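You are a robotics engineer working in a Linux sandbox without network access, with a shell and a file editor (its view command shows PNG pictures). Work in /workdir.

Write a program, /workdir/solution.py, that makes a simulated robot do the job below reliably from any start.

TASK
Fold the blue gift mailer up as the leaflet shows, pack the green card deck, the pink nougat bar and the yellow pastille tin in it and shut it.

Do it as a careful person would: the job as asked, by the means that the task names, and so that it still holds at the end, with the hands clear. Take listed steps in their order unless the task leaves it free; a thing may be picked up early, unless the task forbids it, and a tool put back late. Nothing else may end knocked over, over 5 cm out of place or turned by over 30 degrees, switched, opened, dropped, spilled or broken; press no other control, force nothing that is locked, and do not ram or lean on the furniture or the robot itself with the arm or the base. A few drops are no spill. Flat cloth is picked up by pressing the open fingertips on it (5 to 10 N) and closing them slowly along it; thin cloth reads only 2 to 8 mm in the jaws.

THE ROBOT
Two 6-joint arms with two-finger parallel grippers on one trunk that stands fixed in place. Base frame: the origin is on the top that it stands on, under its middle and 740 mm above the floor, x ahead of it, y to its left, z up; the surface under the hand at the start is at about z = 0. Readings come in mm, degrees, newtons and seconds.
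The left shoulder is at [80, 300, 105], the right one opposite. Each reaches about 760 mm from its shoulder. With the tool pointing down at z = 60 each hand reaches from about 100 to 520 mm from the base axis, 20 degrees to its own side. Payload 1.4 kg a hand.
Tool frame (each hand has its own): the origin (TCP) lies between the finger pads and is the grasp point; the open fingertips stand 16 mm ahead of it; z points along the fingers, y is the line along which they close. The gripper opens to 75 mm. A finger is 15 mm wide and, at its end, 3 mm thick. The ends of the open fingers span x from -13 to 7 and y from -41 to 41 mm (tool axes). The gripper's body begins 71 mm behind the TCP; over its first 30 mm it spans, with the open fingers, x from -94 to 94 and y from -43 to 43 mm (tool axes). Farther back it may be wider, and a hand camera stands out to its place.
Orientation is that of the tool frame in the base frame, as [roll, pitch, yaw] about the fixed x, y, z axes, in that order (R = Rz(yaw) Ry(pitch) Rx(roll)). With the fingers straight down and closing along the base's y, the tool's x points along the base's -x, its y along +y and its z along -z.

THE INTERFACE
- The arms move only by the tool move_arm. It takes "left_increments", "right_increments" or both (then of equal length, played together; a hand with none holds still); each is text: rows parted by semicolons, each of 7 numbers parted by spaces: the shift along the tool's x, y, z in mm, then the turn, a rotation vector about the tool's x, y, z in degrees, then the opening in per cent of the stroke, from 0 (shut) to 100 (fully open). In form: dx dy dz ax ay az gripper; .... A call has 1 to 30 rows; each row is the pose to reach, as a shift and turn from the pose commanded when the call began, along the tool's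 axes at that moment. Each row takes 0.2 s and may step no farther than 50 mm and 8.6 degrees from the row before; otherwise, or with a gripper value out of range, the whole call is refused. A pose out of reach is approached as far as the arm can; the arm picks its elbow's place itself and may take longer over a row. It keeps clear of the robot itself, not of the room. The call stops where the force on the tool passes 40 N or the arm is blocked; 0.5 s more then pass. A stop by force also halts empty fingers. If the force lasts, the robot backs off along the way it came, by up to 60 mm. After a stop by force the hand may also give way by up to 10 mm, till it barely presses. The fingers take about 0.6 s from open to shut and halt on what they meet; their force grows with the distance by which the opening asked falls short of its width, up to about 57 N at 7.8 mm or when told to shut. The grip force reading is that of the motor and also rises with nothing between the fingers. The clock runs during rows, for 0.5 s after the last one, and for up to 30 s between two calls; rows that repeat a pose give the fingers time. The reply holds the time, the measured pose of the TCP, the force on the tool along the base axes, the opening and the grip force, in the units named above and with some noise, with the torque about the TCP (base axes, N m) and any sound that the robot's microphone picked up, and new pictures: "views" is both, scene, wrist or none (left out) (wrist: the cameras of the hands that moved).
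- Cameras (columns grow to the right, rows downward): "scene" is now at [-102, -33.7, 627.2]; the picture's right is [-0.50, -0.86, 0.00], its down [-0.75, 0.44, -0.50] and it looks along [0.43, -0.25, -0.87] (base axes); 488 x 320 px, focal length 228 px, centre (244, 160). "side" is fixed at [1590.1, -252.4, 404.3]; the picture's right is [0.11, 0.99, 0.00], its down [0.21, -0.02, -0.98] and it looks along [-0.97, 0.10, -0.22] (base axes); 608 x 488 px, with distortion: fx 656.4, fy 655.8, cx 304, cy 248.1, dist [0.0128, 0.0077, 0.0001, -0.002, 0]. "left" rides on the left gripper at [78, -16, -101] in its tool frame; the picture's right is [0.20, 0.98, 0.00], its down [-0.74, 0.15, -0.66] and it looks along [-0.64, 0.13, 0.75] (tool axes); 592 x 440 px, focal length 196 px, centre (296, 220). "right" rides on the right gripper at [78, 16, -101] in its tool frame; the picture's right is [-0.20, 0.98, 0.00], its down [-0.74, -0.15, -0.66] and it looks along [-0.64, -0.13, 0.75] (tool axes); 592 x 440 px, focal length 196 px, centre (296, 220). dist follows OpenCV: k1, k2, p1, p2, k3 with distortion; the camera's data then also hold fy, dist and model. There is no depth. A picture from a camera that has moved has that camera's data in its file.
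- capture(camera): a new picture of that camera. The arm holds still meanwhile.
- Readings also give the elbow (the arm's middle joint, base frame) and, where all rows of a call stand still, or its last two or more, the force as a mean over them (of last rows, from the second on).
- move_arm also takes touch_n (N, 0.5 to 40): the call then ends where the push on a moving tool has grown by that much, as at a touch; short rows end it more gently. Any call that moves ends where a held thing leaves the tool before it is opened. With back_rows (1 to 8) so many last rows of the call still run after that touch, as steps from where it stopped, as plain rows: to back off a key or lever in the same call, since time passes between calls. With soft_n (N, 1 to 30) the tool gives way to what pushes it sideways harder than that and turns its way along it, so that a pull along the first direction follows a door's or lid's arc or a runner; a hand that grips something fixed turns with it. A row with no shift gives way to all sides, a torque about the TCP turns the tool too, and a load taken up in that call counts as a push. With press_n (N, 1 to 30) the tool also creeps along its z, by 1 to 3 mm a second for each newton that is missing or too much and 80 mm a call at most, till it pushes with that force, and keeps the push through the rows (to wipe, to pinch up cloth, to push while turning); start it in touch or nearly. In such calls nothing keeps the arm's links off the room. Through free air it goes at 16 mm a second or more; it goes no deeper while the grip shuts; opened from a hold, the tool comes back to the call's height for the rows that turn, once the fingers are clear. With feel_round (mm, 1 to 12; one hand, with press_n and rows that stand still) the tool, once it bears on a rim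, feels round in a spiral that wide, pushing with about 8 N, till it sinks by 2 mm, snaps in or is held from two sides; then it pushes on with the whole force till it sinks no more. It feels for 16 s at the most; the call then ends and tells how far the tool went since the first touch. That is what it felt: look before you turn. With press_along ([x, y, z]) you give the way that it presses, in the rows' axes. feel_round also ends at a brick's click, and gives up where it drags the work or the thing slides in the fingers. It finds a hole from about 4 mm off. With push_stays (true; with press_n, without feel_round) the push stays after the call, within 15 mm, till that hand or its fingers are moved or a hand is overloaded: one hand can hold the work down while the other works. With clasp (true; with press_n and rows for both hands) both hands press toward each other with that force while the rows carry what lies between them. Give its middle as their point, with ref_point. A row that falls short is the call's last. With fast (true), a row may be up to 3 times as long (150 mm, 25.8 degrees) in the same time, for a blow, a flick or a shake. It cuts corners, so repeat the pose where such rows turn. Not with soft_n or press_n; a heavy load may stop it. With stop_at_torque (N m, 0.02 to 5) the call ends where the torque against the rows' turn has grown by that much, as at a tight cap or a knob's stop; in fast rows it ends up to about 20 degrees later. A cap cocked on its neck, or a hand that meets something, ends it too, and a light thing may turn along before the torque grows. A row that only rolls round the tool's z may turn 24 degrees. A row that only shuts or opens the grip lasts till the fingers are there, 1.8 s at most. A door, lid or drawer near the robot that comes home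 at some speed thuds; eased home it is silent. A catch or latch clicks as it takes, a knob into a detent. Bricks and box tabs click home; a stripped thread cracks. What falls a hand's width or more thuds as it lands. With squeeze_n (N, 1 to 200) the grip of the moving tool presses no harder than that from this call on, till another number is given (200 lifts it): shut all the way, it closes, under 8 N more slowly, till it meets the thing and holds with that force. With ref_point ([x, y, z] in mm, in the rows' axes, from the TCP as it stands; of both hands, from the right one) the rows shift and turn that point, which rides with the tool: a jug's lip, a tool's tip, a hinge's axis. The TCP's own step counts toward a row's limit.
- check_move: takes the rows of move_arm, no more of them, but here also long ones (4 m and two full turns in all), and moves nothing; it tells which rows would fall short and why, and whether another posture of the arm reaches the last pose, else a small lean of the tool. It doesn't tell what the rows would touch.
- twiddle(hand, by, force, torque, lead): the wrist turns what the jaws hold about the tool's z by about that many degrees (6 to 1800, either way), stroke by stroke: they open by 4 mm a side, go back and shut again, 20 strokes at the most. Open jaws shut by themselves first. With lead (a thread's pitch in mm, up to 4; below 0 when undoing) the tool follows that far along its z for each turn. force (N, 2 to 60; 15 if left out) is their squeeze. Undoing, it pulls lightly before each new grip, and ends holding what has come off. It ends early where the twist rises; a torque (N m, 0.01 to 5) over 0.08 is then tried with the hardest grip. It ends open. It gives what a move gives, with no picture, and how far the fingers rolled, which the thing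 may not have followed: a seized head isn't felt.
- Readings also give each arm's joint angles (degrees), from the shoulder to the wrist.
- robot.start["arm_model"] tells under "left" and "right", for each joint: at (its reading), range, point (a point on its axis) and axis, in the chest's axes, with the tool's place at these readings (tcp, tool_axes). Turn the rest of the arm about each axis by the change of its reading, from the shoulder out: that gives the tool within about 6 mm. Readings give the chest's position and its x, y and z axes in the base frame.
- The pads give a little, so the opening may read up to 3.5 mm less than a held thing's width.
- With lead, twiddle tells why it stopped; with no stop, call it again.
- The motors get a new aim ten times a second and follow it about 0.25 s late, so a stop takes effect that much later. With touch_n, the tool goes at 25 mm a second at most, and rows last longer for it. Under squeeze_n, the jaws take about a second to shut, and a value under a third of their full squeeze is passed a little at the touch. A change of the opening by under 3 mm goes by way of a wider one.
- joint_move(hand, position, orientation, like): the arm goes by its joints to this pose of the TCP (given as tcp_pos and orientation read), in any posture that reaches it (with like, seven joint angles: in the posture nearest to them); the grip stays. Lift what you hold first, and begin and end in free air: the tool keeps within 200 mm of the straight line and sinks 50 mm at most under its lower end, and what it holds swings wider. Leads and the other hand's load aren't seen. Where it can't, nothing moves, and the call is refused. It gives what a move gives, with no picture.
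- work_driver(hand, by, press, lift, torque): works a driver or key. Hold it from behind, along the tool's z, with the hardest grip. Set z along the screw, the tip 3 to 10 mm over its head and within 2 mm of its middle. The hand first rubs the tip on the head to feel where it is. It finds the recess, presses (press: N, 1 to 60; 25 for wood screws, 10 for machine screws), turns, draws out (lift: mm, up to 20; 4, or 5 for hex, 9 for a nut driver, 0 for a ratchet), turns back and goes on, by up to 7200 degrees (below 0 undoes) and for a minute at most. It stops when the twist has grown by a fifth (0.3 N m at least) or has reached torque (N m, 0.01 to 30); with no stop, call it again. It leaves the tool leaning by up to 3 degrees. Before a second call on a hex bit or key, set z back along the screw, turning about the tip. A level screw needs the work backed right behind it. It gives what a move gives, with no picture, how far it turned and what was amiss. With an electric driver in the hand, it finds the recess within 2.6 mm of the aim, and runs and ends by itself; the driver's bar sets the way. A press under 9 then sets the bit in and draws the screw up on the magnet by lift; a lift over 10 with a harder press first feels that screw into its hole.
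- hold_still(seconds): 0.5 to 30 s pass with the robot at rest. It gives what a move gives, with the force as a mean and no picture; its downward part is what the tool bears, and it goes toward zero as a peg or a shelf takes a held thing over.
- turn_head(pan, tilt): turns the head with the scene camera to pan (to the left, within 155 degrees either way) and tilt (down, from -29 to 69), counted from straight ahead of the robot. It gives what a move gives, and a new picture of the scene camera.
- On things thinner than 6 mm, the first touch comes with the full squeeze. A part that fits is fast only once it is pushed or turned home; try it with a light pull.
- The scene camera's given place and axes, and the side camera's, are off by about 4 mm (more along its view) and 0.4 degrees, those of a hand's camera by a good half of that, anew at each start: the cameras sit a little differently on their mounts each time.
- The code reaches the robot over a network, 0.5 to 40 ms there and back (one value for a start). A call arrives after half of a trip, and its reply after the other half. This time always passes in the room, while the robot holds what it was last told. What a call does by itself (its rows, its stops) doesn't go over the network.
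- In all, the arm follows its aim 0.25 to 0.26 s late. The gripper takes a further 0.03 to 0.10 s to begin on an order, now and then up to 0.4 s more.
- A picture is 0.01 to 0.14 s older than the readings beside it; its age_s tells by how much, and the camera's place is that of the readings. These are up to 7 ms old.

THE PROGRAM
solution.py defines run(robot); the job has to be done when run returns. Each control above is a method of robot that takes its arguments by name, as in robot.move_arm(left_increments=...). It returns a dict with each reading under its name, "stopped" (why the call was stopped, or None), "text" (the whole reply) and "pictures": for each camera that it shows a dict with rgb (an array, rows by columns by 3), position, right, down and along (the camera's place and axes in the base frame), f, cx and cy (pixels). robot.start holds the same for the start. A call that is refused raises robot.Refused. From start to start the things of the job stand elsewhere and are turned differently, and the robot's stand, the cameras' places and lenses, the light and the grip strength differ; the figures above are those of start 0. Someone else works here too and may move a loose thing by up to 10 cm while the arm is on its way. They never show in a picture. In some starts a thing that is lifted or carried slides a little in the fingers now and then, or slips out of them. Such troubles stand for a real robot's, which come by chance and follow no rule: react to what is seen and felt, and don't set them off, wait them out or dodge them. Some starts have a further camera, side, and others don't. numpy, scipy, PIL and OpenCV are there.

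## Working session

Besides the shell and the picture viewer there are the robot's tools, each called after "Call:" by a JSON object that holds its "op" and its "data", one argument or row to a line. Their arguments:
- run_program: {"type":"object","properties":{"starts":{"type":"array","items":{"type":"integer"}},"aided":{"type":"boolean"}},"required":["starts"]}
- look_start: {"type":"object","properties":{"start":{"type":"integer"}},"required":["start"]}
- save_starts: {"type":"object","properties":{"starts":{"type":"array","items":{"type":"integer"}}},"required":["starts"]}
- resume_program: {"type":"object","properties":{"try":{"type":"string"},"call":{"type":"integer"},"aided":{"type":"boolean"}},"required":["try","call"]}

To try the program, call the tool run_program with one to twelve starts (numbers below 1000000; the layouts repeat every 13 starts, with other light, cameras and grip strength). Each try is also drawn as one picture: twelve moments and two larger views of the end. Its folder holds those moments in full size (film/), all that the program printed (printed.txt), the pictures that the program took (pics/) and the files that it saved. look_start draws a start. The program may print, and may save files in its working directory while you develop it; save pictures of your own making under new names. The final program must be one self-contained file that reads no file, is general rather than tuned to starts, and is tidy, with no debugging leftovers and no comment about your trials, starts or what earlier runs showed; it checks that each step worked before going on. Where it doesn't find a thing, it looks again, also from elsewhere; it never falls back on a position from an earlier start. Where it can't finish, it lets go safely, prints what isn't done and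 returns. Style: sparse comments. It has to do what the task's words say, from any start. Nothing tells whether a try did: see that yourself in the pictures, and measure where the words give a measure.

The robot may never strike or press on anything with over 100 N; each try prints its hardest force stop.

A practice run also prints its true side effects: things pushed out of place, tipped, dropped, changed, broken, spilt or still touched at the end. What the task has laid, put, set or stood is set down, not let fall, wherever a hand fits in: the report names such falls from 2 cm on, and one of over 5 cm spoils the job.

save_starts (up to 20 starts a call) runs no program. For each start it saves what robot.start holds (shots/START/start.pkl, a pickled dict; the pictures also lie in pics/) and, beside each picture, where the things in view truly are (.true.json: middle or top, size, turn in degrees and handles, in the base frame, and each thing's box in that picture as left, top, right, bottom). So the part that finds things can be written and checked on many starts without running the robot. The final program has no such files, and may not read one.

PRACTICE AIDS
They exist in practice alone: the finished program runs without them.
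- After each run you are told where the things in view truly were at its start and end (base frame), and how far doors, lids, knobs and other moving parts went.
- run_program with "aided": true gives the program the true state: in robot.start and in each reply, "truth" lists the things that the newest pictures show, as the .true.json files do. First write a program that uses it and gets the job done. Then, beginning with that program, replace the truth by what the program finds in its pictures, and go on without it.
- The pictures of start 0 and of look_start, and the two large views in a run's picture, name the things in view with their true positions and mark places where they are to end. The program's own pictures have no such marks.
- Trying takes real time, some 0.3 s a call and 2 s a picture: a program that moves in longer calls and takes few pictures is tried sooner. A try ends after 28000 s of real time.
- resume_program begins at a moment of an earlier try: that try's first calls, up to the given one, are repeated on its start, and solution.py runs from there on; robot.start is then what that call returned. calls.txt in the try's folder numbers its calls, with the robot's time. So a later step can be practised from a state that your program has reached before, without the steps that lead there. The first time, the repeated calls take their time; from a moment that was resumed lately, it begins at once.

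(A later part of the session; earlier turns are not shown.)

```bash
cd /workdir && cat src/d_start.py
```

```text
# ---------------------------------------------------------------- finding and shifting things

HEAD = (0, 62)
SLIDE_DRAG = 5.0
FLAT = np.vstack([SAMPLES[::3], cuboid(range(-60, 61, 40), range(-100, 281, 40), (PIVOT,))])


def survey(rig):
    """Draws the arms back and finds the blank, the table, the leaflet and the items."""
    rig.move({hand: [Step(np.r_[rig.asked[hand][0], REST[1:]], STROKE, 200), Step(REST, speed=200)] for hand in HANDS})
    for hand in HANDS:
        rig.anchor(hand)
    view = locate_blank(rig)
    leaflet = find_leaflet(view, rig.belief.panels())
    if leaflet is not None:
        pan = np.clip(heading((leaflet - view.pose)[:, 3]), -120, 120)
        leaflet = find_leaflet(rig.call("turn_head", pan=pan, tilt=HEAD[1])[0], rig.belief.panels())
        rig.call("turn_head", pan=HEAD[0], tilt=HEAD[1])
    if leaflet is not None:
        rig.fixtures.append((leaflet @ shift(z=-60), LEAFLET_HALF + 60 * Z))
    views, close = [view], []
    for hand in HANDS:
        close += calibrate(rig, hand)
        views += rig.look("scene")
        rig.travel(hand, REST)
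    rig.table = find_table([rig.belief.mount(view) for view in views], rig.belief.panels())
    note_items(rig, [rig.belief.mount(view) for view in close + views])


def locate_blank(rig):
    for pan, tilt in (HEAD, (-35, 55), (35, 55)):
        view, = rig.call("turn_head", pan=pan, tilt=tilt)
        pose, share = find_blank(view)
        rig.belief.expect_box(pose, 10)
        if share > 0.35 and rig.belief.fit([view]) > 0.6:
            if (pan, tilt) != HEAD:
                rig.call("turn_head", pan=HEAD[0], tilt=HEAD[1])
            return view
    raise Trouble("the mailer is not in sight")


def check(rig, *cameras, moved=0.0, spans=None):
    """Brings the mailer's place and angles up to date. Creases may be anywhere in their spans."""
    belief, views, fits = rig.belief, rig.look(*cameras), []
    belief.cov[PLACE, PLACE] += np.diag([1, 1, 0.16]) * moved ** 2
    mean, cov = belief.mean.copy(), belief.cov.copy()
    for reach in (0, 30, 120):
        if reach:
            views += [] if any(view.name == "scene" for view in views) else rig.look("scene")
            belief.mean, belief.cov = np.r_[mean[:ANGLES.start], belief.mean[ANGLES]], cov.copy()
            head, = [belief.mount(view) for view in views if view.name == "scene"]
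            belief.expect_box(find_moved(head, belief, reach), 6)
        for crease, (low, high) in (spans or {}).items():
            views = [belief.mount(view) for view in views] if reach else views
            angle = max(range(low, high + 1, 4), key=lambda a: likeness(views, belief.panels({crease: a}), crease))
            belief.expect(crease, angle, 4)
        fits.append((belief.fit(views) - reach / 1000, belief.mean, belief.cov))
        if fits[-1][0] > 0.78:
            break
    share, belief.mean, belief.cov = max(fits, key=lambda fit: fit[0])
    if share < 0.5:
        belief.mean, belief.cov = mean, cov
        raise Trouble("the mailer is not as it should be")
    return views


def gauge(rig, crease, span, *cameras):
    check(rig, *cameras, moved=2, spans={crease: span})
    return rig.belief.angles[crease]


def calibrate(rig, hand):
    """Learns an arm's errors from pictures of the blank taken in different postures."""
    edges = apply(rig.belief.box, SAMPLES[::10])
    clearance, options, views = rig.room(hand, STROKE, floor=35), [], []
    for x, y, z, azimuth, lean, spin in rig.random.uniform((-200, -200, 70, 0, 0, 0), (200, 200, 130, 360, 40, 360),
                                                           (2500, 6)):
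        pose = tool(edges.mean(0) + [x, y, z], azimuth, lean, spin)
        rays = apply(inv(pose), edges) - [77, 0, -117]
        worth = ((rays @ [-0.64, 0, 0.75] > 0.68 * norm(rays, axis=1)) / norm(rays, axis=1)).sum()
        options.append((worth, pose))
    options = [(worth, solve(hand, pose)[0]) for worth, pose in sorted(options, key=lambda option: -option[0])[:1000]
               if rig.ease(hand, [pose], clearance) > 12]
    for _ in options[:3]:
        taken = [REST] + [view.joints[hand] for view in views]
        rig.travel(hand, max(options, key=lambda o: o[0] ** 2 * min(100, *norm(o[1] - taken, axis=1)))[1])
        views += check(rig, hand)
    if views:
        find_fingertips(rig.belief, views)
    return views


def note_items(rig, views):
    for view, name in itertools.product(views, ITEMS):
        pose = None if name in rig.packed else find_item(view, name, rig.table)
        if pose is not None:
            rig.items[name] = pose


def seek(rig, name):
    """Looks for an item with the head, and then with the hands' cameras all round."""
    rig.items.pop(name, None)
    for swing in (REST[0], -60, 10, 45):
        for hand in HANDS:
            joints = np.r_[swing, REST[1:]]
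            if rig.room(hand, STROKE)(joints) > 5:
                rig.travel(hand, joints, STROKE)
        for camera in ("scene", *HANDS):
            note_items(rig, rig.look(camera))
            if name in rig.items:
                return
    raise Trouble(f"the {name} is not in sight")


GRASPS = [turn(azimuth * Z) @ tool((-10, 0, 5), 0, lean, 180) for lean in (0, 15, -15, 30) for azimuth in (0, 180)]


def handling_ease(rig, hand, name, pose):
    if solve(hand, pose)[1] < -5:
        return -100
    clearance = rig.room(hand, ITEMS[name][1] + 12, rig.obstacles(skip=[name]), REST, floor=-20, berth=4)
    return rig.ease(hand, [shift(z=height) @ pose for height in (12, 60)], clearance)


def pick(rig, name, hands=HANDS):
    """Takes an item off the table. Returns the hand and its pose in the item's frame."""
    width = ITEMS[name][1]
    for spare in (16, 16, 9, 16, 9, 6):
        if name not in rig.items:
            seek(rig, name)
        pose = rig.items[name]
        near = sorted(hands, key=lambda hand: norm(pose[:3, 3] - shoulder(hand)))
        _, (hand, grasp) = rig.best(itertools.product(near, GRASPS),
                                    lambda option: handling_ease(rig, option[0], name, pose @ option[1]))
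        rig.travel(OTHER[hand], REST)
        rig.travel(hand, shift(z=55) @ pose @ grasp, STROKE)
        seen = find_item(rig.look(hand)[0], name, rig.table)
        if seen is None:
            del rig.items[name]
            continue
        rig.items[name] = seen = seen @ turn(180 * Z * (seen[:, 0] @ pose[:, 0] < 0))
        if norm((seen - pose)[:3, 3]) > 25 or rig.ease(hand, [seen @ grasp, shift(z=50) @ seen @ grasp]) < 0:
            hands = HANDS
            continue
        with contextlib.suppress(Trouble):
            rig.go(hand, Step(shift(z=25) @ seen @ grasp, width + spare), Step(seen @ grasp, speed=60, wait=0.2),
                   Step(opening=0, wait=1), Step(shift(z=50) @ seen @ grasp), squeeze_n=30)
        del rig.items[name]
        if holds(rig, hand, name):
            rig.loads[hand] = name
            return hand, grasp
        rig.go(hand, Step(opening=width + spare), Step(shift(z=55) @ seen @ grasp))
        note_items(rig, rig.look(hand))
    raise Trouble(f"the {name} could not be picked up")


def holds(rig, hand, name):
    return bool(rig.openings[hand] == 0 and abs(rig.width(hand) - ITEMS[name][1] + 1) < 6)


def set_down(rig, hand, pose, over, gap):
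    """Takes a hand's load down to a pose from one over it and lets go there. Returns whether it got there."""
    name = rig.loads[hand]
    try:
        rig.travel(hand, over)
        if holds(rig, hand, name):
            rig.go(hand, Step(shift(z=12) @ pose), Step(shift(z=-1.5) @ pose, speed=30))
    except Trouble:
        if holds(rig, hand, name):
            raise
    arrived = holds(rig, hand, name)
    del rig.loads[hand]
    rig.go(hand, Step(opening=ITEMS[name][1] + gap, wait=0.6), *map(Step, (shift(z=14) @ pose, over) * arrived))
    return arrived


def inside_table(rig, points):
    return sample(rig.table, cells(points))


def fixture_gap(rig, points):
    return min([norm(np.maximum(abs(apply(inv(pose), points)) - half, 0), axis=1).min()
                for pose, half in rig.fixtures[len(BODY):]], default=np.inf)


def feet_gap(points):
    return norm((points - FEET[:, None])[..., :2], axis=2).min()


def distances(outlines):
    free = np.ones(GRID.shape[:2], np.uint8)
    for outline in outlines:
        cv2.fillConvexPoly(free, cv2.convexHull(np.int32(np.round(cells(outline)))), 0)
    return CELL * ndimage.distance_transform_edt(free)


def set_aside(rig, name, outlines):
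    """Puts an item on a free spot of the table outside these outlines."""
    corners, origin = item_corners(name), rig.items[name]
    away = distances(outlines + [cuboid((-45, 45), (-45, 45), (0,)) + foot for foot in FEET]
                     + [apply(pose, item_corners(other)) for other, pose in rig.items.items() if other != name])
    rim = cuboid((-0.5, 0, 0.5), (-0.5, 0.5), (0,)) * ITEMS[name]
    spots = GRID[::4, ::4][(away[::4, ::4] > 45) & (rig.table[::4, ::4] > 45)]
    spots = spots[norm((spots - FEET[1:, None]) / [170, 215, 1], axis=2).min(0) > 1]
    spots = spots[np.argsort(norm(spots - origin[:3, 3], axis=1) - 4 * np.minimum(inside_table(rig, spots), 120))]
    places = [planar(x, y, yaw) for x, y, _ in spots for yaw in range(0, 360, 30)]
    places = [place for place in places if sample(away, cells(apply(place, rim)), 99).min() > 25
              and fixture_gap(rig, apply(place, corners)) > 15]
    places.sort(key=lambda place: inside_table(rig, apply(place, rim)).min() < 30)

    def choose(hands, grasp):
        return rig.best(itertools.product(places, hands), lambda o: handling_ease(rig, o[1], name, o[0] @ grasp))[1]

    hands = [hand for hand in HANDS if any(handling_ease(rig, hand, name, origin @ grasp) > 4 for grasp in GRASPS)]
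    hand, grasp = pick(rig, name, choose(hands or HANDS, GRASPS[0])[1:])
    place, _ = choose([hand], grasp)
    if set_down(rig, hand, place @ grasp, shift(z=50) @ place @ grasp, 16):
        rig.items[name] = place


def clear_area(rig, boxes):
    """Sets aside the items that lie in the work areas or where the flat blank would be at any of these poses."""
    outlines = rig.work_areas + [apply(box, panel[3]) for box in boxes for panel in PANELS.values()]
    away = distances(outlines)
    for name in list(ITEMS) * 3:
        if name not in rig.items:
            seek(rig, name)
        if sample(away, cells(apply(rig.items[name], item_corners(name))), 99).min() < 15:
            set_aside(rig, name, outlines)


def rim_points(angles):
    panels = fold(angles)
    return np.vstack([apply(panels[name], SAMPLES[OWNERS == index][::3]) for index, name in enumerate(PANELS)])


def slide_way(rig, goal):
    """Poses on a way for the mailer that keeps it off the leaflet, the robot's feet and the table's edge."""
    start, shape = rig.belief.box, rim_points(rig.belief.angles)

    def way(bow):
        return [shift(*4 * share * (1 - share) * bow) @ blend(start, goal, share) for share in np.linspace(0, 1, 17)]

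    def margins(box):
        points = apply(box, shape)
        return [fixture_gap(rig, points), feet_gap(points),
                inside_table(rig, apply(box, [30 * Y]))[0]]

    def cost(bow):
        sweep = np.array([apply(box, FLAT) for box in way(bow)])
        return (norm(bow) + 40 * sum(norm(sweep - pose[:3, 3], axis=2).min() < 70 for pose in rig.items.values())
                + sum(np.maximum(needed - margins(box), 0) @ [5, 3, 3] for box in way(bow)))

    needed = np.min([(20, 80, 90), margins(start), margins(goal)], 0)
    return way(min(cuboid(range(-120, 121, 30), range(-120, 121, 30), (0,)), key=cost))


def dabbing(hand, point):
    """A pose that presses a fingertip on a point from straight under the wrist, as far as reach allows."""
    reach = (point - shoulder(hand))[:2]
    return tool(point, heading(reach), np.interp(norm(reach), (170, 260, 450, 620), (0, 12, 12, 35)), 180)


def best_stroke(rig, way):
    """Poses by hand for the longest part of a way along which two fingertips can lead the blank."""
    spots = [(0, 0), (0, -95), (0, 100), (0, 180), (0, 265)]
    spots += [(s * x, y) for x, y in ((130, 0), (210, 0), (112, -88), (112, 88), (110, 185)) for s in (1, -1)]
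    tracks = {}
    for hand, spot in itertools.product(HANDS, spots):
        clearance = rig.room(hand, 0, rig.fixtures, REST, floor=-20)
        tracks[hand, spot] = list(itertools.takewhile(
            lambda pose: (inside_table(rig, pose[None, :3, 3])[0] > 25
                          and rig.ease(hand, [pose, shift(z=40) @ pose], clearance) > 8),
            [dabbing(hand, apply(box, [*spot, CARD])) for box in way]))

    def stroke(pair):
        def apart(poses):
            clearance = rig.room("left", 0, [], rig.belief.aim("right", poses[1])[0], floor=-50)
            return norm((poses[0] - poses[1])[:3, 3]) > 400 or clearance(rig.belief.aim("left", poses[0])[0]) > 35
        return list(itertools.takewhile(apart, zip(*[tracks[key] for key in zip(HANDS, pair)])))

    pairs = sorted(itertools.permutations(spots, 2), key=lambda pair: -norm(np.subtract(*pair)))
    _, pair = rig.best([pair for pair in pairs if norm(np.subtract(*pair)) > 200], lambda p: len(stroke(p)), len(way))
    return dict(zip(HANDS, zip(*stroke(pair))))


def slide(rig, goal):
    """Slides the flat blank to a pose with a fingertip of each hand pressed on it."""
    for _ in range(8):
        miss = inv(rig.belief.box) @ goal
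        if norm(miss[:3, 3]) < 10 and abs(turn_of(miss)[2]) < 3:
            return
        way = slide_way(rig, goal)
        clear_area(rig, way)
        tracks, plans = best_stroke(rig, way), {}
        if len(tracks.get("left", ())) < 2:
            break
        for hand in HANDS:
            if rig.ease(OTHER[hand], tracks[OTHER[hand]][:1], rig.room(OTHER[hand], 0, [], floor=-50)) < 30:
                rig.travel(hand, REST)
        for hand in HANDS:
            rig.travel(hand, shift(z=35) @ tracks[hand][0], 0)
        check(rig, *HANDS, moved=1)
        if norm((rig.belief.box - way[0])[:3, 3]) > 10:
            continue
        for hand, poses in tracks.items():
            rig.press(hand, poses[0], CARD, 7)
            pulls = [SLIDE_DRAG * (b - a)[:3, 3] / (norm((b - a)[:3, 3]) + 0.01) for a, b in zip(poses, poses[1:])]
            plans[hand] = [Step(rig.pushing(hand, pose, pull - 8 * Z), speed=70) for pose, pull in zip(poses[1:], pulls)]
        rig.move(plans)
        rig.move({hand: [Step(poses[-1]), Step(shift(z=40) @ poses[-1])] for hand, poses in tracks.items()})
        rig.belief.expect_box(way[len(plans["left"])], 12)
        check(rig, "scene", *HANDS)
    raise Trouble("the blank could not be slid to where both hands reach it")
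```

```bash
cd /workdir && cat src/e_fold.py
```

```text
# ---------------------------------------------------------------- the front wall

PINS = [tool((x, 38, CARD + 3), azimuth, lean, spin) for x, lean in ((-15, 30), (-35, 20), (-35, 40))
        for spin in (90, 135, 45) for azimuth in (0, -25)]
WALKS = list(itertools.product(HANDS, (42, 62, -42)))
WALK_OPENING = 44
WORK_AREA = [(120, -150), (170, -255), (290, -255), (310, 0), (280, 305), (150, 305), (120, 200)]


def on_front(finger, angle, under, yaw, roll, lean):
    """A right hand with one finger against the front wall, its tip reaching that far under the wall's edge."""
    pose = turn(yaw * Z) @ turn(roll * Y) @ tool((0, 0, 0), 90, lean)
    radius, under = (73, under) if angle + lean < 90 else (73 - under, 0)
    point = apply(fold({"front": angle})["front"], (23 * finger, -54 - radius, 0))
    return shift(*point) @ pose @ shift(-5, -finger * (WALK_OPENING / 2 + 1), under)


# Poses and pushes by which the fingertips lift the wall's edge by friction, in turns, and then fold the wall.
LANDING = shift(y=-4, z=0.5) @ on_front(-1, 0, 0, -4, -2, 0)
WALK = [(on_front(*pace), 7) for pace in (
    (-1, 0, 0.5, -4, -2, 0), (-1, 1.2, 0, -4, -2, 0), (-1, 3, 0, -4, 3.5, 0), (1, 3, 2.8, 4, 3.5, 0),
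    (1, 6, 2.8, 4, -4.5, 3), (-1, 6, 6.3, -4, -4.5, 5), (-1, 13, 6.3, -4, 9, 8), (1, 13, 13, 6, 9, 10),
    (1, 26, 12, 10, 4, 10))]
ARC = [(on_front(1, angle, 12, np.interp(angle, (26, 90), (10, 0)), 0, np.interp(angle, (80, 120), (10, 3))),
        np.interp(angle, (26, 70), (5.5, 1.5))) for angle in np.linspace(36, 139, 11)]


def walk_ease(rig, box, hand, offset):
    """The best way for the other hand to pin the base while this one folds the front wall, with its ease."""
    poses = [box @ mirrored(hand, shift(offset) @ pose) for pose, _ in ARC[::-2] + [(shift(z=25) @ LANDING, 0)] + WALK]
    ease = rig.ease(hand, poses, rig.room(hand, WALK_OPENING, rig.fixtures, REST, floor=-20))
    if ease < 0:
        return ease - 20, None
    wall = [slab(fold({"front": 137}, box)["front"], PANELS["front"][3])] + rig.fixtures
    rooms = [rig.room(OTHER[hand], 0, wall, rig.belief.aim(hand, pose)[0], floor=-20) for pose in poses[:7:3]]
    room, pin = rig.best([mirrored(hand, pin) for pin in PINS], lambda pin: rig.ease(
        OTHER[hand], [shift(z=z) @ box @ pin for z in (0, 30)], lambda q: min(room(q) for room in rooms)), 20)
    return min(ease, room), pin


def free_places(rig, angles, borne, count, low=(190, -200, -120), high=(340, 280, -50)):
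    """Poses at which the mailer, folded to these angles, stands clear with the borne points on the table."""
    def free(box):
        there = apply(box, shape)
        return fixture_gap(rig, there) > 10 and feet_gap(there) > 55 and inside_table(rig, apply(box, borne)).min() > 15

    shape, boxes = rim_points(angles), itertools.starmap(planar, rig.random.uniform(low, high, (30000, 3)))
    return list(itertools.islice(filter(free, boxes), count))


def way_length(a, b):
    return norm([*(a - b)[:2, 3], 2 * turn_of(inv(a) @ b)[2]])


def front_place(rig, near):
    """A pose of the blank at which the hands have room to fold its front wall."""
    def appeal(box):
        arms = [(hand, *solve(hand, box @ mirrored(hand, shift(offset) @ LANDING))) for hand, offset in WALKS]
        room = max(min(body_gap(hand, q), 8 * margin, 55) for hand, q, margin in arms)
        return room - way_length(box, near) / 10 - way_length(box, rig.belief.box) / 20

    def ease(box):
        walk = rig.best(WALKS, lambda walk: walk_ease(rig, box, *walk)[0], 15)[0]
        return min(walk, grip_ease(rig, "right", [box, near, near @ TILT], 76)[0])

    places = free_places(rig, {}, PANELS["back"][3], 600)
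    return rig.best(sorted(places, key=appeal, reverse=True)[:200], ease, 15)[1]


def fold_front(rig):
    belief = rig.belief
    rig.rest()
    walks = sorted(WALKS, key=lambda walk: -body_gap(
        walk[0], belief.aim(walk[0], belief.box @ mirrored(walk[0], shift(walk[1]) @ LANDING))[0]))
    _, (hand, offset) = rig.best(walks, lambda walk: walk_ease(rig, belief.box, *walk)[0], 12)
    other, pin = OTHER[hand], walk_ease(rig, belief.box, hand, offset)[1]
    if pin is None:
        raise Trouble("the front wall is out of reach")

    def place(pose):
        return belief.box @ mirrored(hand, shift(offset) @ pose)

    def steps(course, speed, down=0, wait=0):
        return [Step(rig.pushing(hand, place(pose), push * belief.box[:3, 1] - down * Z), None, speed, wait)
                for pose, push in course]

    rig.travel(other, shift(z=30) @ belief.box @ pin, 0)
    check(rig, other, "scene", moved=1)
    rig.go(other, Step(shift(z=6) @ belief.box @ pin))
    rig.press(other, belief.box @ pin, CARD, 24)
    for _ in range(3):
        rig.travel(hand, place(shift(0, -5, 25) @ LANDING), WALK_OPENING)
        check(rig, hand, moved=1)
        rig.go(hand, Step(shift(z=5) @ place(LANDING), speed=60))
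        rig.touch(hand, place(LANDING), 0)
        rig.go(hand, *steps(WALK[:1], 60, 9), *steps(WALK[:2], 10), *steps(WALK[2:], 60, wait=0.2))
        if gauge(rig, "front", (0, 40), hand) > 16:
            break
        rig.go(hand, Step(place(shift(0, -10, 25) @ LANDING)))
    else:
        raise Trouble("no finger got under the front wall")
    rig.go(hand, *steps(ARC, 60), Step(wait=4), *steps(ARC[:2:-1], 100), Step(place(shift(0, -12, 18) @ ARC[3][0])))
    rig.go(other, Step(shift(z=30) @ belief.box @ pin))
    gauge(rig, "front", (0, 100), hand, other)
    rig.rest()


def raise_front(rig):
    later = lid_place(rig)
    place = front_place(rig, later)
    lifter = np.vstack(hand_shapes("left", 0)[:5])
    rig.work_areas = [WORK_AREA, np.vstack([apply(later @ shift(x) @ LID_ENTRY, lifter) for x in (0, -40)])]
    clear_area(rig, slide_way(rig, place) + [blend(place, later, 0.5), later])
    slide(rig, place)
    fold_front(rig)


# ---------------------------------------------------------------- the back wall

WING_TIP = np.array([146, 202, 0])
TILT = turn(-9 * X, WING_TIP) @ turn(10 * Y, WING_TIP)
LID_ENTRY = mirrored("left", tool((54, 268, 5), 160, 57, -90))
FRONT_GRIPS = [tool((x, -54, 50), 180, lean, spin) for x, lean in ((55, 30), (55, 10), (45, -15), (-30, -10))
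               for spin in (180, 0)]
SIDE_GRIPS = [tool((52, -54, 51), 180, 38, 180)]
BASE_PINS = [tool((55, y, CARD), *attitude) for y, *attitude in (
    (0, 135, 20, 120), (-12, 150, 20, 135), (-12, 165, 30, 150), (0, 165, 40, 150))]
SIDE_PIN = tool((208, 25, CARD), 90, 0, 180)
BEND_PLACE = planar(218, 10, -88)
FINGER_EDGES = np.array([(x, side * thick, z) for a, b in zip(FINGER, FINGER[1:4])
                         for z, low, thick in np.linspace(a, b, 12) for x in (low, 5) for side in (1, -1)])


def on_wall(hand, box, front, grip):
    return box @ turn((90 - front) * X, PANELS["front"][1]) @ mirrored(hand, grip)


def grip_ease(rig, hand, boxes, front, grips=FRONT_GRIPS):
    """A hand's best grip on the front wall for taking the mailer through these poses, with its ease."""
    clearance = rig.room(hand, 30, rig.fixtures, REST, floor=-15)
    boxes = [*boxes, shift(z=40) @ boxes[0]]
    return rig.best(grips, lambda grip: rig.ease(hand, [on_wall(hand, box, front, grip) for box in boxes], clearance), 20)


def take_front(rig, hand, boxes, grips):
    """Grips the front wall so that the hand can take the mailer through these poses."""
    if 1.5 < rig.width(hand) < 5:
        return holding(rig, hand)
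    belief = rig.belief
    _, grip = grip_ease(rig, hand, [belief.box, *boxes], belief.angles["front"], grips)

    def over(height):
        return shift(z=height) @ on_wall(hand, belief.box, belief.angles["front"], grip)

    for _ in range(4):
        box = belief.box
        rig.travel(hand, over(40), 34)
        check(rig, hand, moved=2)
        if norm((belief.box - box)[:3, 3]) < 12:
            break
    rig.go(hand, Step(over(38)), Step(over(0), speed=80), Step(opening=0, wait=0.6), squeeze_n=40)
    return holding(rig, hand)


def holding(rig, hand):
    """For a hand that grips the front wall, a function that gives its step to a pose of the mailer and a wall angle."""
    grip = inv(rig.belief.panels()["front"]) @ rig.goal(hand)
    return lambda box, front=rig.belief.angles["front"]: Step(fold({"front": front}, box)["front"] @ grip, speed=80)


def let_go(rig, hand):
    rig.go(hand, Step(opening=34, wait=0.4), Step(shift(z=45) @ rig.goal(hand)))


def against(flaps, angles, spot, attitude):
    """The shut right hand against the outer face of flaps that lie in one plane, its tip at a spot of the blank."""
    panel = fold(angles)[flaps[0]]
    pose = shift(*apply(panel, (*spot, 0))) @ attitude
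    points = apply(inv(panel) @ pose, FINGER_EDGES)
    over = np.any([(abs(points - middle[:3, 3]) < half + 2)[:, :2].all(1)
                   for name, middle, half in STRIPS if name in flaps], 0)
    return shift(*-points[over, 2].max() * panel[:3, 2]) @ pose


def flattest(rig, poses):
    """The first of these poses that the left hand takes with ease."""
    room = rig.room("left", 0, rig.fixtures, REST, floor=-16)
    return rig.best(poses, lambda pose: rig.ease("left", [pose], room), 16)[1]


def behind_corner(rig, box, back):
    """The left hand bearing the lid's corner with the back wall at this angle. It slips outwards as it lifts."""
    slant, skew, lid, x = (np.interp(back, (0, 25, 90), values) for values in (
        (-20, 8, 22), (33, 14, 8), (0, 11, 12), (52, 53, 61)))
    return flattest(rig, (box @ mirrored("left", against(
        ("lid", "tuck"), {"back": back, "lid": lid}, (x, 264 + back / 6),
        turn((back + lid) * X) @ tool((0, 0, 0), 180 + slant + more / 3, 90 - skew - more, -90)))
                          for more in range(0, 36 - int(skew), 2)))


def behind_wing(rig, box, back):
    """The left hand bearing the lid close to the back wall, turned as far behind the wing as the arm allows."""
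    skew = np.interp(back, (10, 20, 35, 60, 85, 110, 140), (42, 33, 15, 0, -8, -18, -28))
    lid = fold({"back": back, "lid": rig.belief.angles["lid"]})["lid"]
    return flattest(rig, (box @ mirrored("left", lid @ tool((72, 146 + back / 10, -1), 218 + more / 2, 90 - skew - more, -15)
                                         @ shift(-5)) for more in range(0, 30, 3)))


def pin_ease(rig, box):
    """The best way for the right hand to pin the base while the left one raises the lid, with its ease."""
    room = rig.room("right", 0, rig.fixtures, rig.belief.aim("left", behind_corner(rig, box, 90))[0], floor=-30)
    return rig.best(BASE_PINS, lambda pin: rig.ease("right", [box @ pin, shift(z=30) @ box @ pin], room), 20)


def lid_place(rig):
    """A pose of the blank at which the left hand can get under the lid and raise it."""
    course = [shift(-40, 0, 20) @ LID_ENTRY, LID_ENTRY]
    sweep = np.vstack([apply(fold({"back": back})["lid"], PANELS["right wing"][3]) for back in range(0, 61, 10)])
    room = rig.room("left", 0, rig.fixtures, REST, floor=-30)

    def ease(box):
        least = min(norm(apply(box, [-115, -62, 0]) - FEET[1]) - 70, fixture_gap(rig, apply(box, sweep)) - 12,
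                    rig.ease("left", [box @ pose for pose in course], room))
        if least < 0:
            return least
        return min(least, grip_ease(rig, "right", [box, box @ TILT], 76)[0], pin_ease(rig, box)[0],
                   rig.ease("left", [behind_corner(rig, box, back) for back in (25, 88)], room) + 4)

    places = free_places(rig, {"front": 76}, np.vstack([PANELS["base"][3], WING_TIP]), 1000, (190, 0, -105),
                         (270, 260, -70))
    return rig.best(sorted(places, key=lambda box: way_length(box, BEND_PLACE))[:250], ease, 18)[1]


def bring(rig, hand, place, later=(), grips=FRONT_GRIPS):
    """Takes the mailer by its front wall to a place and keeps hold of it."""
    way = slide_way(rig, place)[4::4]
    hold = take_front(rig, hand, [*way, *later], grips)
    rig.go(hand, *map(hold, way))
    rig.belief.expect_box(place, 5)
    check(rig, "scene", hand)
    return holding(rig, hand)


def get_under_lid(rig):
    """Tilts the blank by its front wall so that the left fingertips fit under the lid."""
    place = lid_place(rig)
    hold = bring(rig, "right", place, [place @ TILT])
    box = rig.belief.box
    rig.travel("left", box @ shift(-38, 0, 20) @ LID_ENTRY, 0)
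    rig.go("right", hold(box @ TILT))
    rig.go("left", Step(box @ shift(-33) @ LID_ENTRY), Step(box @ LID_ENTRY, speed=60))
    rig.go("right", hold(box @ shift(-5)))
    let_go(rig, "right")


def pin_down(rig, pin, opening=0):
    rig.travel("right", shift(z=25) @ rig.belief.box @ pin, opening)
    rig.go("right", Step(shift(z=6) @ rig.belief.box @ pin))
    rig.press("right", rig.belief.box @ pin, CARD, 18)


def swing_back(rig, behind, most, least):
    """Bends the back wall to the most angle with the left hand and lets it spring back, to the least or more."""
    belief = rig.belief
    _, most = rig.best(range(most, most - 16, -3), lambda back: rig.ease("left", [behind(rig, belief.box, back)]), 6)
    there, home = ([Step(behind(rig, belief.box, back)) for back in np.linspace(*ends, 8)]
                   for ends in ((belief.angles["back"] + 5, most), (most, least - 7)))
    rig.go("left", *there, Step(wait=4), *home)
    rig.go("right", Step(rig.pose("right")), Step(shift(z=30) @ rig.pose("right")))
    for crease in ("lid", "left wing", "right wing"):
        belief.expect(crease, belief.angles[crease], 8)
    if gauge(rig, "back", (0, 100), "scene", *HANDS) < least:
        raise Trouble("the back wall does not stay up")


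def lift_lid(rig):
    """Bends the back wall far enough for the lid to stand by itself."""
    belief = rig.belief
    get_under_lid(rig)
    pin_down(rig, pin_ease(rig, belief.box)[1])
    belief.expect("back", 4, 2)
    belief.expect("lid", 2, 2)
    check(rig, "scene", *HANDS, moved=6)
    swing_back(rig, behind_corner, 94, 35)


def bend_place(rig):
    """The nearest pose of the mailer at which the left hand can fold the lid right over it."""
    belief = rig.belief
    rooms = {hand: rig.room(hand, 0, rig.fixtures, REST, floor=-30) for hand in HANDS}
    course = [inv(BEND_PLACE) @ behind_wing(rig, BEND_PLACE, back) for back in (30, 60, 110, 140)]

    def ease(box):
        return min(rig.ease("left", [box @ pose for pose in course], rooms["left"]),
                   rig.ease("right", [box @ SIDE_PIN], rooms["right"]),
                   grip_ease(rig, "right", [belief.box, box], belief.angles["front"])[0])

    places = free_places(rig, belief.angles, PANELS["right inner"][3], 300, (140, -30, -100), (250, 130, -65))
    return rig.best(sorted([belief.box] + places, key=lambda box: way_length(box, belief.box)), ease, 12)[1]


def bend_back(rig):
    belief, place = rig.belief, bend_place(rig)
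    if way_length(belief.box, place) > 1:
        rig.travel("left", REST)
        bring(rig, "right", place)
        let_go(rig, "right")
    pin_down(rig, SIDE_PIN, 52)
    start = inv(belief.box) @ behind_wing(rig, belief.box, belief.angles["back"] - 12)
    rig.travel("left", flattest(rig, [belief.box @ shift(-85, -y) @ start for y in (0, 8, 16)]), 0)
    check(rig, "scene", *HANDS, moved=3)
    rig.go("left", Step(belief.box @ start))
    swing_back(rig, behind_wing, 137, 62)
```

```bash
cd /workdir && cat src/f_sides.py src/g_shut.py
```

```text
# ---------------------------------------------------------------- ears and side walls

EAR_PLACE = (228, 45, -96)
SIDE_PLACE = (236, 28, -82)
# A right hand's azimuth, lean and spin at the start, in the middle and at the end of folding each ear.
EAR_ATTITUDES = {"back": ((180, 66, 250), (139, 53, 255), (119, 49, 256)),
                 "front": ((150, 34, 240), (145, 28, 226), (140, 22, 211))}
EAR_BENDS = {"back": 171, "front": 165}
SPREAD = 58
TIPPING = 56
LEANING = 84
# The right hand astride a rolled wall, so deep that its palm bears on the wall's top.
ASTRIDE = tool((90, 17, 15), 180, 0, -90) @ turn(-34 * Y)
TIPPING_GRIPS = [tool((30, -54, 51), 180, lean, 180) for lean in (0, 10)]


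def own(hand, angles):
    """The angles of the mailer as the right hand would meet them in this hand's place."""
    return {name.replace(hand, "@").replace(OTHER[hand], "left").replace("@", "right"): angle
            for name, angle in angles.items()}


def sided(side, place):
    return np.array(place if side == "right" else (place[0], -place[1], -180 - place[2]))


def place_near(rig, usual, ease, enough=15):
    """A free pose of the mailer that weighs ease of work against the distance from the usual x, y and yaw."""
    places = [box for reach in np.array([(25, 35, 10), (45, 80, 20), (80, 170, 35)])
              for box in free_places(rig, rig.belief.angles, PANELS["base"][3], 250, usual - reach, usual + reach)]
    scored = []
    for box in sorted(places, key=lambda box: way_length(box, planar(*usual))):
        cost = way_length(box, planar(*usual)) / 20
        if any(score >= enough - cost for score, _ in scored):
            break
        scored.append((min(enough, ease(box)) - cost, box))
    return rig.best(scored, lambda pair: pair[0], enough)[1][1]


def work_place(rig, hand, usual, poses, later_ease=lambda box: np.inf):
    """A pose of the mailer near the usual one at which a hand reaches its poses while the other holds it."""
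    def ease(box):
        least, grip = grip_ease(rig, holder, [box], belief.angles["front"], SIDE_GRIPS)
        held = belief.aim(holder, on_wall(holder, box, belief.angles["front"], grip))[0]
        return min(least, later_ease(box), rig.ease(hand, poses(box), rig.room(hand, 0, rig.fixtures, held, -30)))

    belief, holder = rig.belief, OTHER[hand]
    return place_near(rig, sided(hand, usual), ease)


def on_ear(hand, wall, angles, angle):
    """The hand's pose in the mailer's frame that holds an ear at this angle."""
    attitude = tool((0, 0, 0), *[np.interp(angle, (0, 80, 168), values) for values in zip(*EAR_ATTITUDES[wall])])
    ear, spot = f"right {wall} ear", (126, 86 if wall == "back" else -88)
    return mirrored(hand, against([ear], {**own(hand, angles), ear: angle}, spot, attitude))


def fold_ear(rig, hand, wall):
    belief, ear = rig.belief, f"{hand} {wall} ear"

    def pose(angle):
        return belief.box @ on_ear(hand, wall, belief.angles, angle)

    start = belief.angles[ear] - 18
    rig.travel(hand, pose(start) @ shift(z=-25), 0)
    check(rig, hand, moved=1)
    with contextlib.suppress(Trouble):
        rig.go(hand, *[Step(pose(angle), speed=80) for angle in np.linspace(start, EAR_BENDS[wall], 9)], Step(wait=3))
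    rig.go(hand, *[Step(pose(angle)) for angle in (140, 115, 90, 62)], Step(pose(62) @ shift(z=-25)))
    for crease in (wall, f"{hand} wing"):
        belief.expect(crease, belief.angles[crease], 5)
    if gauge(rig, ear, (0, 110), hand, "scene") < 62:
        raise Trouble(f"the {ear} does not stay in")


def fold_ears(rig, hand):
    holder, angles = OTHER[hand], rig.belief.angles
    poses = [on_ear(hand, wall, angles, angle) @ shift(z=-back) for wall, most in EAR_BENDS.items()
             for angle, back in ((-18, 25), (-18, 0), (15, 0), (62, 25), (most, 0))]
    rig.travel(hand, REST)
    bring(rig, holder, work_place(rig, hand, EAR_PLACE, lambda box: box @ poses), grips=SIDE_GRIPS)
    for wall in EAR_ATTITUDES:
        fold_ear(rig, hand, wall)
    let_go(rig, holder)


def at_side(hand, box, tip, lean, tilt, opening):
    """The step that brings a hand's inner fingertip to this place beside the mailer."""
    azimuth = 180 + np.interp(tip[0], (110, 190), (0, 9 - SIGN[hand] * heading(box[:, 1])))
    pose = tool(tip, azimuth, lean, -90) @ turn(-tilt * Y) @ shift(y=-opening / 2)
    return Step(box @ mirrored(hand, pose), opening, 70)


def lifting(angle, out=0):
    """The right hand bearing the side wall's three panels at this angle; it opens as they come up."""
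    x, _, z = apply(turn(-angle * Y, 93 * X), (216 + out, 0, -2))
    return (x, -17, z), *(np.interp(angle, (20, 50, 80), values) for values in ((56, 60, 65), (5, 5, 16), (0, 0, 72)))


def rolling(angle):
    """The right hand turning the inner wall over the top by this angle while it backs the outer wall."""
    radius = np.interp(angle, (25, 110, 180), (52, 57, 52))
    x, z = 88 - radius * sin(angle) + 3 * cos(angle), 77 + radius * cos(angle) + 3 * sin(angle)
    across = 94 - x, max(z - 58, np.interp(angle, (110, 150), (10, 0)))
    y, tilt = (np.interp(angle, (30, 75, 135, 165), values) for values in ((-17, -17, 17, 17), (23, 33, 40, 35)))
    return (x, y, z), heading(across), tilt, norm(across)


def over_ears(back, tilt, ear=91):
    """The open right hand with a finger across the top of each ear; a tilt lifts the front finger off."""
    spot = apply(fold({"back": back, "right back ear": ear})["right back ear"], (111, 124.5, PIVOT))
    return turn(-tilt * X, spot) @ tool(spot, 180, 66, 180) @ turn(16 * X) @ shift(-5, SPREAD / 2 + 1.5, 11)


def bear_evenly(rig, hand):
    """Presses and rolls the bracing hand until its front finger bears as much as the other."""
    axis = rig.belief.box[:3, 0]
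    for _ in range(12):
        if rig.pose(hand)[2, 3] < over_ears(90, 0)[2, 3] - 14:
            raise Trouble(f"the {hand} hand slipped off the ears")
        if rig.force(hand)[2] < 6:
            rig.go(hand, Step(rig.pushing(hand, rig.goal(hand), -3 * Z)))
        elif rig.reply[hand + "_wrist_torque"] @ axis > 0.02:
            rig.go(hand, Step(shift(z=-0.4) @ turn(axis, rig.pose(hand)[:3, 3]) @ rig.goal(hand)))
        else:
            return


def brace_walls(rig, hand):
    """Holds the front and back walls upright by two ears. Else the other ears do not fit into the side wall."""
    belief, other = rig.belief, OTHER[hand]

    def pose(*state):
        return belief.box @ mirrored(hand, over_ears(*state))

    def pressed(force, *state):
        return Step(rig.pushing(hand, pose(*state), -force * Z - belief.box[:3, 1]), speed=50)

    rig.go(other, holding(rig, other)(belief.box, 90))
    belief.expect("front", 90, 2)
    rig.travel(hand, shift(z=25) @ pose(max(85, belief.angles["back"] + 15), 7), SPREAD)
    check(rig, hand, other, moved=1)
    states = np.linspace((belief.angles["back"], 7, belief.angles[f"{hand} back ear"]), (93, 7, 98), 5)
    rig.go(hand, Step(shift(z=8) @ pose(*states[0])), Step(pose(*states[0])), *[pressed(7, *state) for state in states])
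    rig.go(hand, pressed(13, 93, 6, 98))
    bear_evenly(rig, hand)
    let_go(rig, other)
    check(rig, hand, other, "scene", moved=2, spans={"front": (66, 94), "back": (50, 94)})
    if min(belief.angles["front"], belief.angles["back"]) < 81:
        raise Trouble("the front and back walls do not stand upright")


def tipped(side, angle):
    return turn(SIGN[side] * angle * Y, SIGN[side] * 93 * X)


def tip_over(rig, hand):
    """Tips the mailer onto a flat side wall, which then stands high enough for a finger to get under it."""
    belief, tilts = rig.belief, [tipped(hand, angle) for angle in np.linspace(0, TIPPING, 7)]
    shape = rim_points(belief.angles)
    sweep = np.vstack([apply(tilt, shape[shape[:, 2] > 20]) for tilt in tilts[2::2]])

    def ease(box):
        return min(fixture_gap(rig, apply(box, sweep)),
                   grip_ease(rig, hand, box @ tilts[::2], belief.angles["front"], TIPPING_GRIPS)[0])

    rig.travel(OTHER[hand], REST)
    place = place_near(rig, sided(hand, SIDE_PLACE), ease, 25)
    hold = bring(rig, hand, place, place @ tilts[::2], TIPPING_GRIPS)
    steps = [hold(belief.box @ tilt) for tilt in tilts]
    rig.go(hand, *steps, Step(wait=3), *steps[::-1])
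    let_go(rig, hand)
    if gauge(rig, f"{hand} outer", (0, 60), hand, "scene") < 10:
        raise Trouble(f"the {hand} wall did not come up")


def rolled(belief, side):
    return belief.angles[f"{side} top"] > 80


def side_place(rig, hand):
    def bracing_ease(box):
        return min(grip_ease(rig, hand, [box], rig.belief.angles["front"], SIDE_GRIPS)[0],
                   rig.ease(OTHER[hand], [box @ mirrored(OTHER[hand], over_ears(92, 0))]))

    course = lifting(18, 45), lifting(18), lifting(50), *map(rolling, (25, 110, 180))
    return work_place(rig, hand, SIDE_PLACE, lambda box: [at_side(hand, box, *c).goal for c in course],
                      lambda box: np.inf if rolled(rig.belief, OTHER[hand]) else bracing_ease(box))


def raise_side(rig, hand):
    other = OTHER[hand]
    tip_over(rig, hand)
    if rolled(rig.belief, other):
        rig.travel(hand, REST)
        bring(rig, other, side_place(rig, hand), grips=SIDE_GRIPS)
    else:
        bring(rig, hand, side_place(rig, hand), grips=SIDE_GRIPS)
        brace_walls(rig, other)


def expect_side(belief, side, angles, spread):
    for crease, angle in zip(("outer", "top", "inner"), angles):
        belief.expect(f"{side} {crease}", angle, spread)


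def roll_side(rig, hand):
    """Stands a side wall up and folds its top over the ears, which then keep the front and back nearly upright."""
    belief, other = rig.belief, OTHER[hand]
    bracing, under = not rolled(belief, other), max(4, belief.angles[f"{hand} outer"] - 9)
    rig.travel(hand, at_side(hand, belief.box, *lifting(under, 45)).goal, 0)
    for place in [*map(lifting, np.linspace(under, 90, 8)), *map(rolling, (30, 45, 60, 75))]:
        if bracing:
            bear_evenly(rig, other)
        rig.go(hand, at_side(hand, belief.box, *place), squeeze_n=20)
    expect_side(belief, hand, (90, 64, 11), 4)
    if bracing:
        lifted = shift(z=12) @ rig.pose(other)
        rig.go(other, Step(lifted, speed=40), Step(lifted @ shift(-30, 0, -40)))
        for wall in EAR_BENDS:
            belief.expect(wall, LEANING - 1, 1)


def pinch(rig, hand, *steps):
    """Squeezes a rolled wall during these steps and eases off again. Returns how thin the wall became."""
    with contextlib.suppress(Trouble):
        rig.go(hand, Step(opening=0, wait=1), *steps, squeeze_n=20)
    width = rig.width(hand)
    with contextlib.suppress(Trouble):
        rig.go(hand, Step(opening=width + 4.5, wait=0.4))
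    return width


def seat_tabs(rig, hand):
    """Presses a rolled wall down with the palm while pinches lead its tabs into their slots."""
    box = rig.belief.box
    pose = box @ shift((inv(box) @ rig.pose(hand))[0, 3] - 90 * SIGN[hand]) @ mirrored(hand, ASTRIDE)
    rig.go(hand, Step(shift(z=7) @ pose, speed=40))
    idle = rig.force(hand)[2]
    for depth in range(-2, 11, 3):
        rig.go(hand, Step(rig.pushing(hand, shift(z=-depth) @ pose, -6 * Z), speed=40))
        if rig.force(hand)[2] > idle + 6:
            break
    push = 6
    for force in (12, 18, 23, 27, 29, 29):
        pose[2, 3] = rig.pose(hand)[2, 3]
        push = min(force + 4, push + force - rig.force(hand)[2])
        pinch(rig, hand, Step(rig.pushing(hand, pose, -push * Z), speed=15))
    rig.go(hand, Step(shift(z=3) @ rig.pose(hand), speed=40))


def lock_side(rig, hand):
    belief, other, inner = rig.belief, OTHER[hand], f"{hand} inner"
    hold = take_front(rig, other, [], SIDE_GRIPS)
    steps = [at_side(hand, belief.box, *rolling(angle)) for angle in range(60, 181, 15)]
    if norm((rig.pose(hand) - steps[1].goal)[:3, 3]) > 60:
        rig.travel(hand, shift(*belief.box[:3, :3] @ (20 * SIGN[hand], 0, 25)) @ steps[0].goal, steps[0].opening)
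        rig.go(hand, Step(shift(z=-25) @ rig.goal(hand)), steps[0])
    rig.go(hand, *steps[1:], squeeze_n=20)
    # Two leaning walls would prop the top up with their ears.
    rig.go(other, hold(belief.box, 91))
    any(pinch(rig, hand) < 10.5 for _ in range(5))
    seat_tabs(rig, hand)
    rig.go(other, hold(belief.box, LEANING))
    rig.go(hand, Step(opening=30, wait=0.6), Step(rig.pose(hand) @ shift(z=-85)))
    let_go(rig, other)
    belief.expect("front", LEANING, 1)
    belief.expect("back", LEANING, 2)
    views = rig.look("scene", other)
    state = max(((90, 90, 90), (82, 43, 75)), key=lambda angles: likeness(
        views, belief.panels(dict(zip((f"{hand} outer", f"{hand} top", inner), angles))), inner))
    expect_side(belief, hand, state, 0.3 if state[1] == 90 else 5)
    check(rig, "scene", *HANDS, moved=3)
    if state[1] < 90:
        raise Trouble(f"the tabs of the {hand} wall do not hold")


# ---------------------------------------------------------------- packing

PACK_PLACE = np.array([270.0, 0, -90])


def packing(grasp, level):
    """The hand's pose in the mailer's frame when it lays an item down at this level."""
    heel_room = 75 * max(0, grasp[2, 0]) * np.sign(grasp[0, 0])
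    return shift(heel_room, 3, level) @ grasp


def move_to_packing(rig, enough=24):
    """Sets the mailer between the hands unless they reach its lid easily enough."""
    belief = rig.belief
    rooms = {hand: rig.room(hand, 60, rig.fixtures, REST, floor=-30) for hand in HANDS}
    poses = [*[on_wing(belief.angles, angle, WING_GRIP) for angle in (0, 50, WING_BEND)],
             on_wing(belief.angles, 0, OVER_WING), packing(GRASPS[1], CARD),
             *[guiding(85, *state)[0] for state in ((0, 30, 138, 15), (0, 90, 138), (LOWERED,), (34, 60, 125, 14))]]

    def carrier(box):
        return rig.best(HANDS, lambda hand: grip_ease(rig, hand, [belief.box, box], LEANING)[0], 20)

    def ease(box):
        return min(carrier(box)[0],
                   *[rig.ease(hand, [box @ mirrored(hand, pose) for pose in poses], rooms[hand]) for hand in HANDS])

    if ease(belief.box) < enough and ease(place := place_near(rig, PACK_PLACE, ease, 30)) > ease(belief.box) + 3:
        hand = carrier(place)[1]
        rig.travel(OTHER[hand], REST)
        bring(rig, hand, place)
        let_go(rig, hand)


def shows_inside(views, box, name):
    """Whether much of an item's colour shows within the mailer's walls."""
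    def share(view):
        within = view.cover([apply(box, cuboid((-80, 80), (-48, 48), (CARD, 60)))]) > view.hidden
        whole = view.cover([apply(box @ shift(z=20), item_corners(name))])
        return (item_mask(view, name) & within).sum() / (whole.sum() + 200)
    return max(map(share, views)) > 0.2


def pack(rig, name):
    """Lays an item in the mailer on top of those that are there."""
    belief, level = rig.belief, CARD + sum(ITEMS[other][2] for other in rig.packed)
    hand, grasp = pick(rig, name)
    pose = packing(turn(180 * Z * (grasp[0, 0] * SIGN[hand] < 0)) @ grasp, level)
    over = turn(6 * X) @ shift(z=110 - level) @ pose
    rig.travel(hand, belief.box @ over)
    check(rig, "scene", hand, moved=3)
    set_down(rig, hand, belief.box @ pose, belief.box @ over, 8)
    views = check(rig, hand, "scene", moved=3)
    if not shows_inside(views, belief.box, name):
        raise Trouble(f"the {name} is not in the mailer")
    rig.packed.append(name)


# ---------------------------------------------------------------- shutting

# Flaps bent no farther than needed press on the walls from inside, which keeps the lid shut.
WING_BEND, TUCK_BEND = 94, 118
LOWERED = 56
OVER_WING, WING_GRIP, LID_GRIP = (shift(0, 127, PIVOT) @ turn(-90 * X) @ tool((x, 0, z), 180, 63, 180)
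                                  for x, z in ((122, 105), (120, 56), (68, 52)))


def spanning(a, b, azimuth, lean):
    """Pose and opening of a hand with its fingertips at two points, leaning as nearly as it can in this way."""
    across = (a - b) / norm(a - b)
    side = np.cross(across, tool(a, azimuth, lean)[:3, 2])
    pose = shift(*(a + b) / 2)
    pose[:3, :3] = np.c_[side / norm(side), across, np.cross(side / norm(side), across)]
    return pose, norm(a - b)


def on_wing(angles, angle, grip):
    return fold({**angles, "right wing": angle})["right wing"] @ grip


def grip_wings(rig, hands, grip):
    """These hands grip their wings. Returns a function that gives a hand's pose for an angle of its wing."""
    belief = rig.belief

    def pose(hand, angle=None, spot=grip):
        angle = belief.angles[f"{hand} wing"] if angle is None else angle
        return belief.box @ mirrored(hand, on_wing(belief.angles, angle, spot))

    move_to_packing(rig, 4)
    for hand in sorted(HANDS, key=lambda hand: norm((rig.goal(hand) - belief.box)[:2, 3])):
        rig.travel(hand, pose(hand, spot=OVER_WING), 40)
    check(rig, *hands, "scene", moved=2)
    rig.move({hand: [*[Step(pose(hand, spot=spot), speed=80) for spot in (OVER_WING, WING_GRIP, grip)],
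                     Step(opening=0, wait=0.6)] for hand in hands}, squeeze_n=40)
    if min(map(rig.width, hands)) < 1.2:
        raise Trouble("a hand missed its wing")
    return pose


def on_tuck(angles, angle):
    return against(["tuck"], {**angles, "tuck": angle}, (-25, 281), tool((0, 0, 0), 180, 57, 250))


def fold_tuck(rig):
    """The right hand bends the tuck while the left one grips the lid together with its flat wing."""
    belief = rig.belief

    def pose(angle):
        return belief.box @ on_tuck(belief.angles, angle)

    held = grip_wings(rig, ["left"], LID_GRIP)
    belief.expect("left wing", 0, 2)
    start = belief.angles["tuck"]
    rig.travel("right", shift(*-20 * belief.panels()["tuck"][:3, 2]) @ pose(start), 0)
    check(rig, "right", moved=1)
    rig.go("right", *[Step(pose(angle), speed=80) for angle in np.linspace(start, TUCK_BEND, 9)], Step(wait=3),
           *[Step(pose(angle)) for angle in (100, 75, 50)], Step(shift(z=25) @ pose(50)))
    rig.go("left", Step(opening=20, wait=0.4), Step(held("left", 0, WING_GRIP)), Step(held("left", 0, OVER_WING), 40))
    belief.expect("lid", belief.angles["lid"], 4)
    if gauge(rig, "tuck", (0, 100), "scene", *HANDS) < 45:
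        raise Trouble("the tuck does not stay folded")


def fold_wings(rig):
    """Each hand turns its wing while the other one keeps the mailer in place."""
    belief, pose = rig.belief, grip_wings(rig, HANDS, WING_GRIP)
    for hand in HANDS:
        rig.go(hand, *[Step(pose(hand, angle)) for angle in np.linspace(belief.angles[f"{hand} wing"], WING_BEND, 6)],
               Step(wait=3), *[Step(pose(hand, angle)) for angle in (78, 64, 50)])
    rig.move({hand: [Step(opening=30, wait=0.4), Step(pose(hand, 50, OVER_WING))] for hand in HANDS})
    belief.expect("lid", belief.angles["lid"], 3)
    check(rig, *HANDS, "scene", moved=4, spans={f"{hand} wing": (0, 80) for hand in HANDS})
    if min(belief.angles[f"{hand} wing"] for hand in HANDS) < 25:
        raise Trouble("the wings do not stay folded")


def guiding(back, lid, wing=106, spot=119, off=1):
    """The right hand with one fingertip on a spot of its wing and the other that far behind the lid."""
    panels = fold({"back": back, "lid": lid, "right wing": wing})
    return spanning(apply(panels["lid"], (60 + 2 * off, 224 - off, -2 - off)),
                    apply(panels["right wing"], (spot, 187, -1)), 158 + lid / 4, 50)


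def lower_lid(rig):
    """Both hands hold the wings in while they lower the lid until the side walls keep them.

    The wings are first pushed at their very ends, since more force would slide the light mailer away."""
    belief = rig.belief

    def step(hand, *state):
        pose, opening = guiding(belief.angles["back"], *state)
        return Step(belief.box @ mirrored(hand, pose), min(opening, STROKE), 70)

    def start(hand):
        return step(hand, belief.angles["lid"], min(50, belief.angles[f"{hand} wing"]) - 20, 138, 15)

    move_to_packing(rig, 4)
    for hand in HANDS:
        rig.travel(hand, *start(hand)[:2])
    check(rig, "scene", *HANDS, moved=2)
    lid = belief.angles["lid"]
    states = [*[(lid, wing, 138, 8) for wing in (45, 60, 75, 90, 100)], *zip(np.linspace(lid, LOWERED, 6))]
    rig.move({hand: [start(hand), *[step(hand, *state) for state in states], Step(wait=3)] for hand in HANDS})
    ends = {hand: step(hand, LOWERED - 22, 60, 125, 14) for hand in HANDS}
    rig.move({hand: [step(hand, LOWERED, 80), end, Step(shift(z=30) @ end.goal)] for hand, end in ends.items()})
    for hand in HANDS:
        belief.expect(f"{hand} wing", 88, 1)
    belief.expect("back", belief.angles["back"], 3)
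    if gauge(rig, "lid", (0, 60), "scene", *HANDS) < 16:
        raise Trouble("the wings did not go in")


def cornering(angles, lid, tuck):
    """The right hand with a fingertip on either side of the crease between lid and tuck."""
    panels = fold({**angles, "lid": lid, "tuck": tuck})
    return apply(panels["lid"], (8, 193, 0)), apply(panels["tuck"], (8, 271, 0))


def shut_lid(rig):
    """Pinches the tuck in so that it passes behind the front wall, then pushes the lid home."""
    belief = rig.belief

    def step(rear, front, speed=50):
        pose, opening = spanning(front, rear, 180, 28)
        return Step(belief.box @ pose, opening, speed)

    def pressing(lid):
        rear = cornering(belief.angles, lid, 90)[0]
        return step(rear, rear - [0, 72, 0])

    def start():
        return step(*cornering(belief.angles, belief.angles["lid"], belief.angles["tuck"]))

    rig.travel("left", REST)
    rig.travel("right", start().goal @ shift(z=-45), STROKE)
    check(rig, "scene", "right", moved=1)
    level, lid = 180 - belief.angles["back"], belief.angles["lid"]
    states = [*np.linspace((lid, belief.angles["tuck"]), (level - 46, 124), 5)[1:], (level - 36, 124), (level - 28, 118)]
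    rig.go("right", Step(start().goal, speed=60), *[step(*cornering(belief.angles, *state)) for state in states],
           squeeze_n=10)
    rig.go("right", *[pressing(level - gap) for gap in (24, 16, 8, -2)], Step(wait=4))
    rig.go("right", Step(shift(z=12) @ rig.goal("right"), speed=20), Step(shift(z=70) @ rig.goal("right")))
    belief.expect("tuck", 90, 1)
    for wall in EAR_BENDS:
        belief.expect(wall, 90, 2)
    if gauge(rig, "lid", (40, 92), "scene", "right") < 85:
        raise Trouble("the lid does not stay shut")
```

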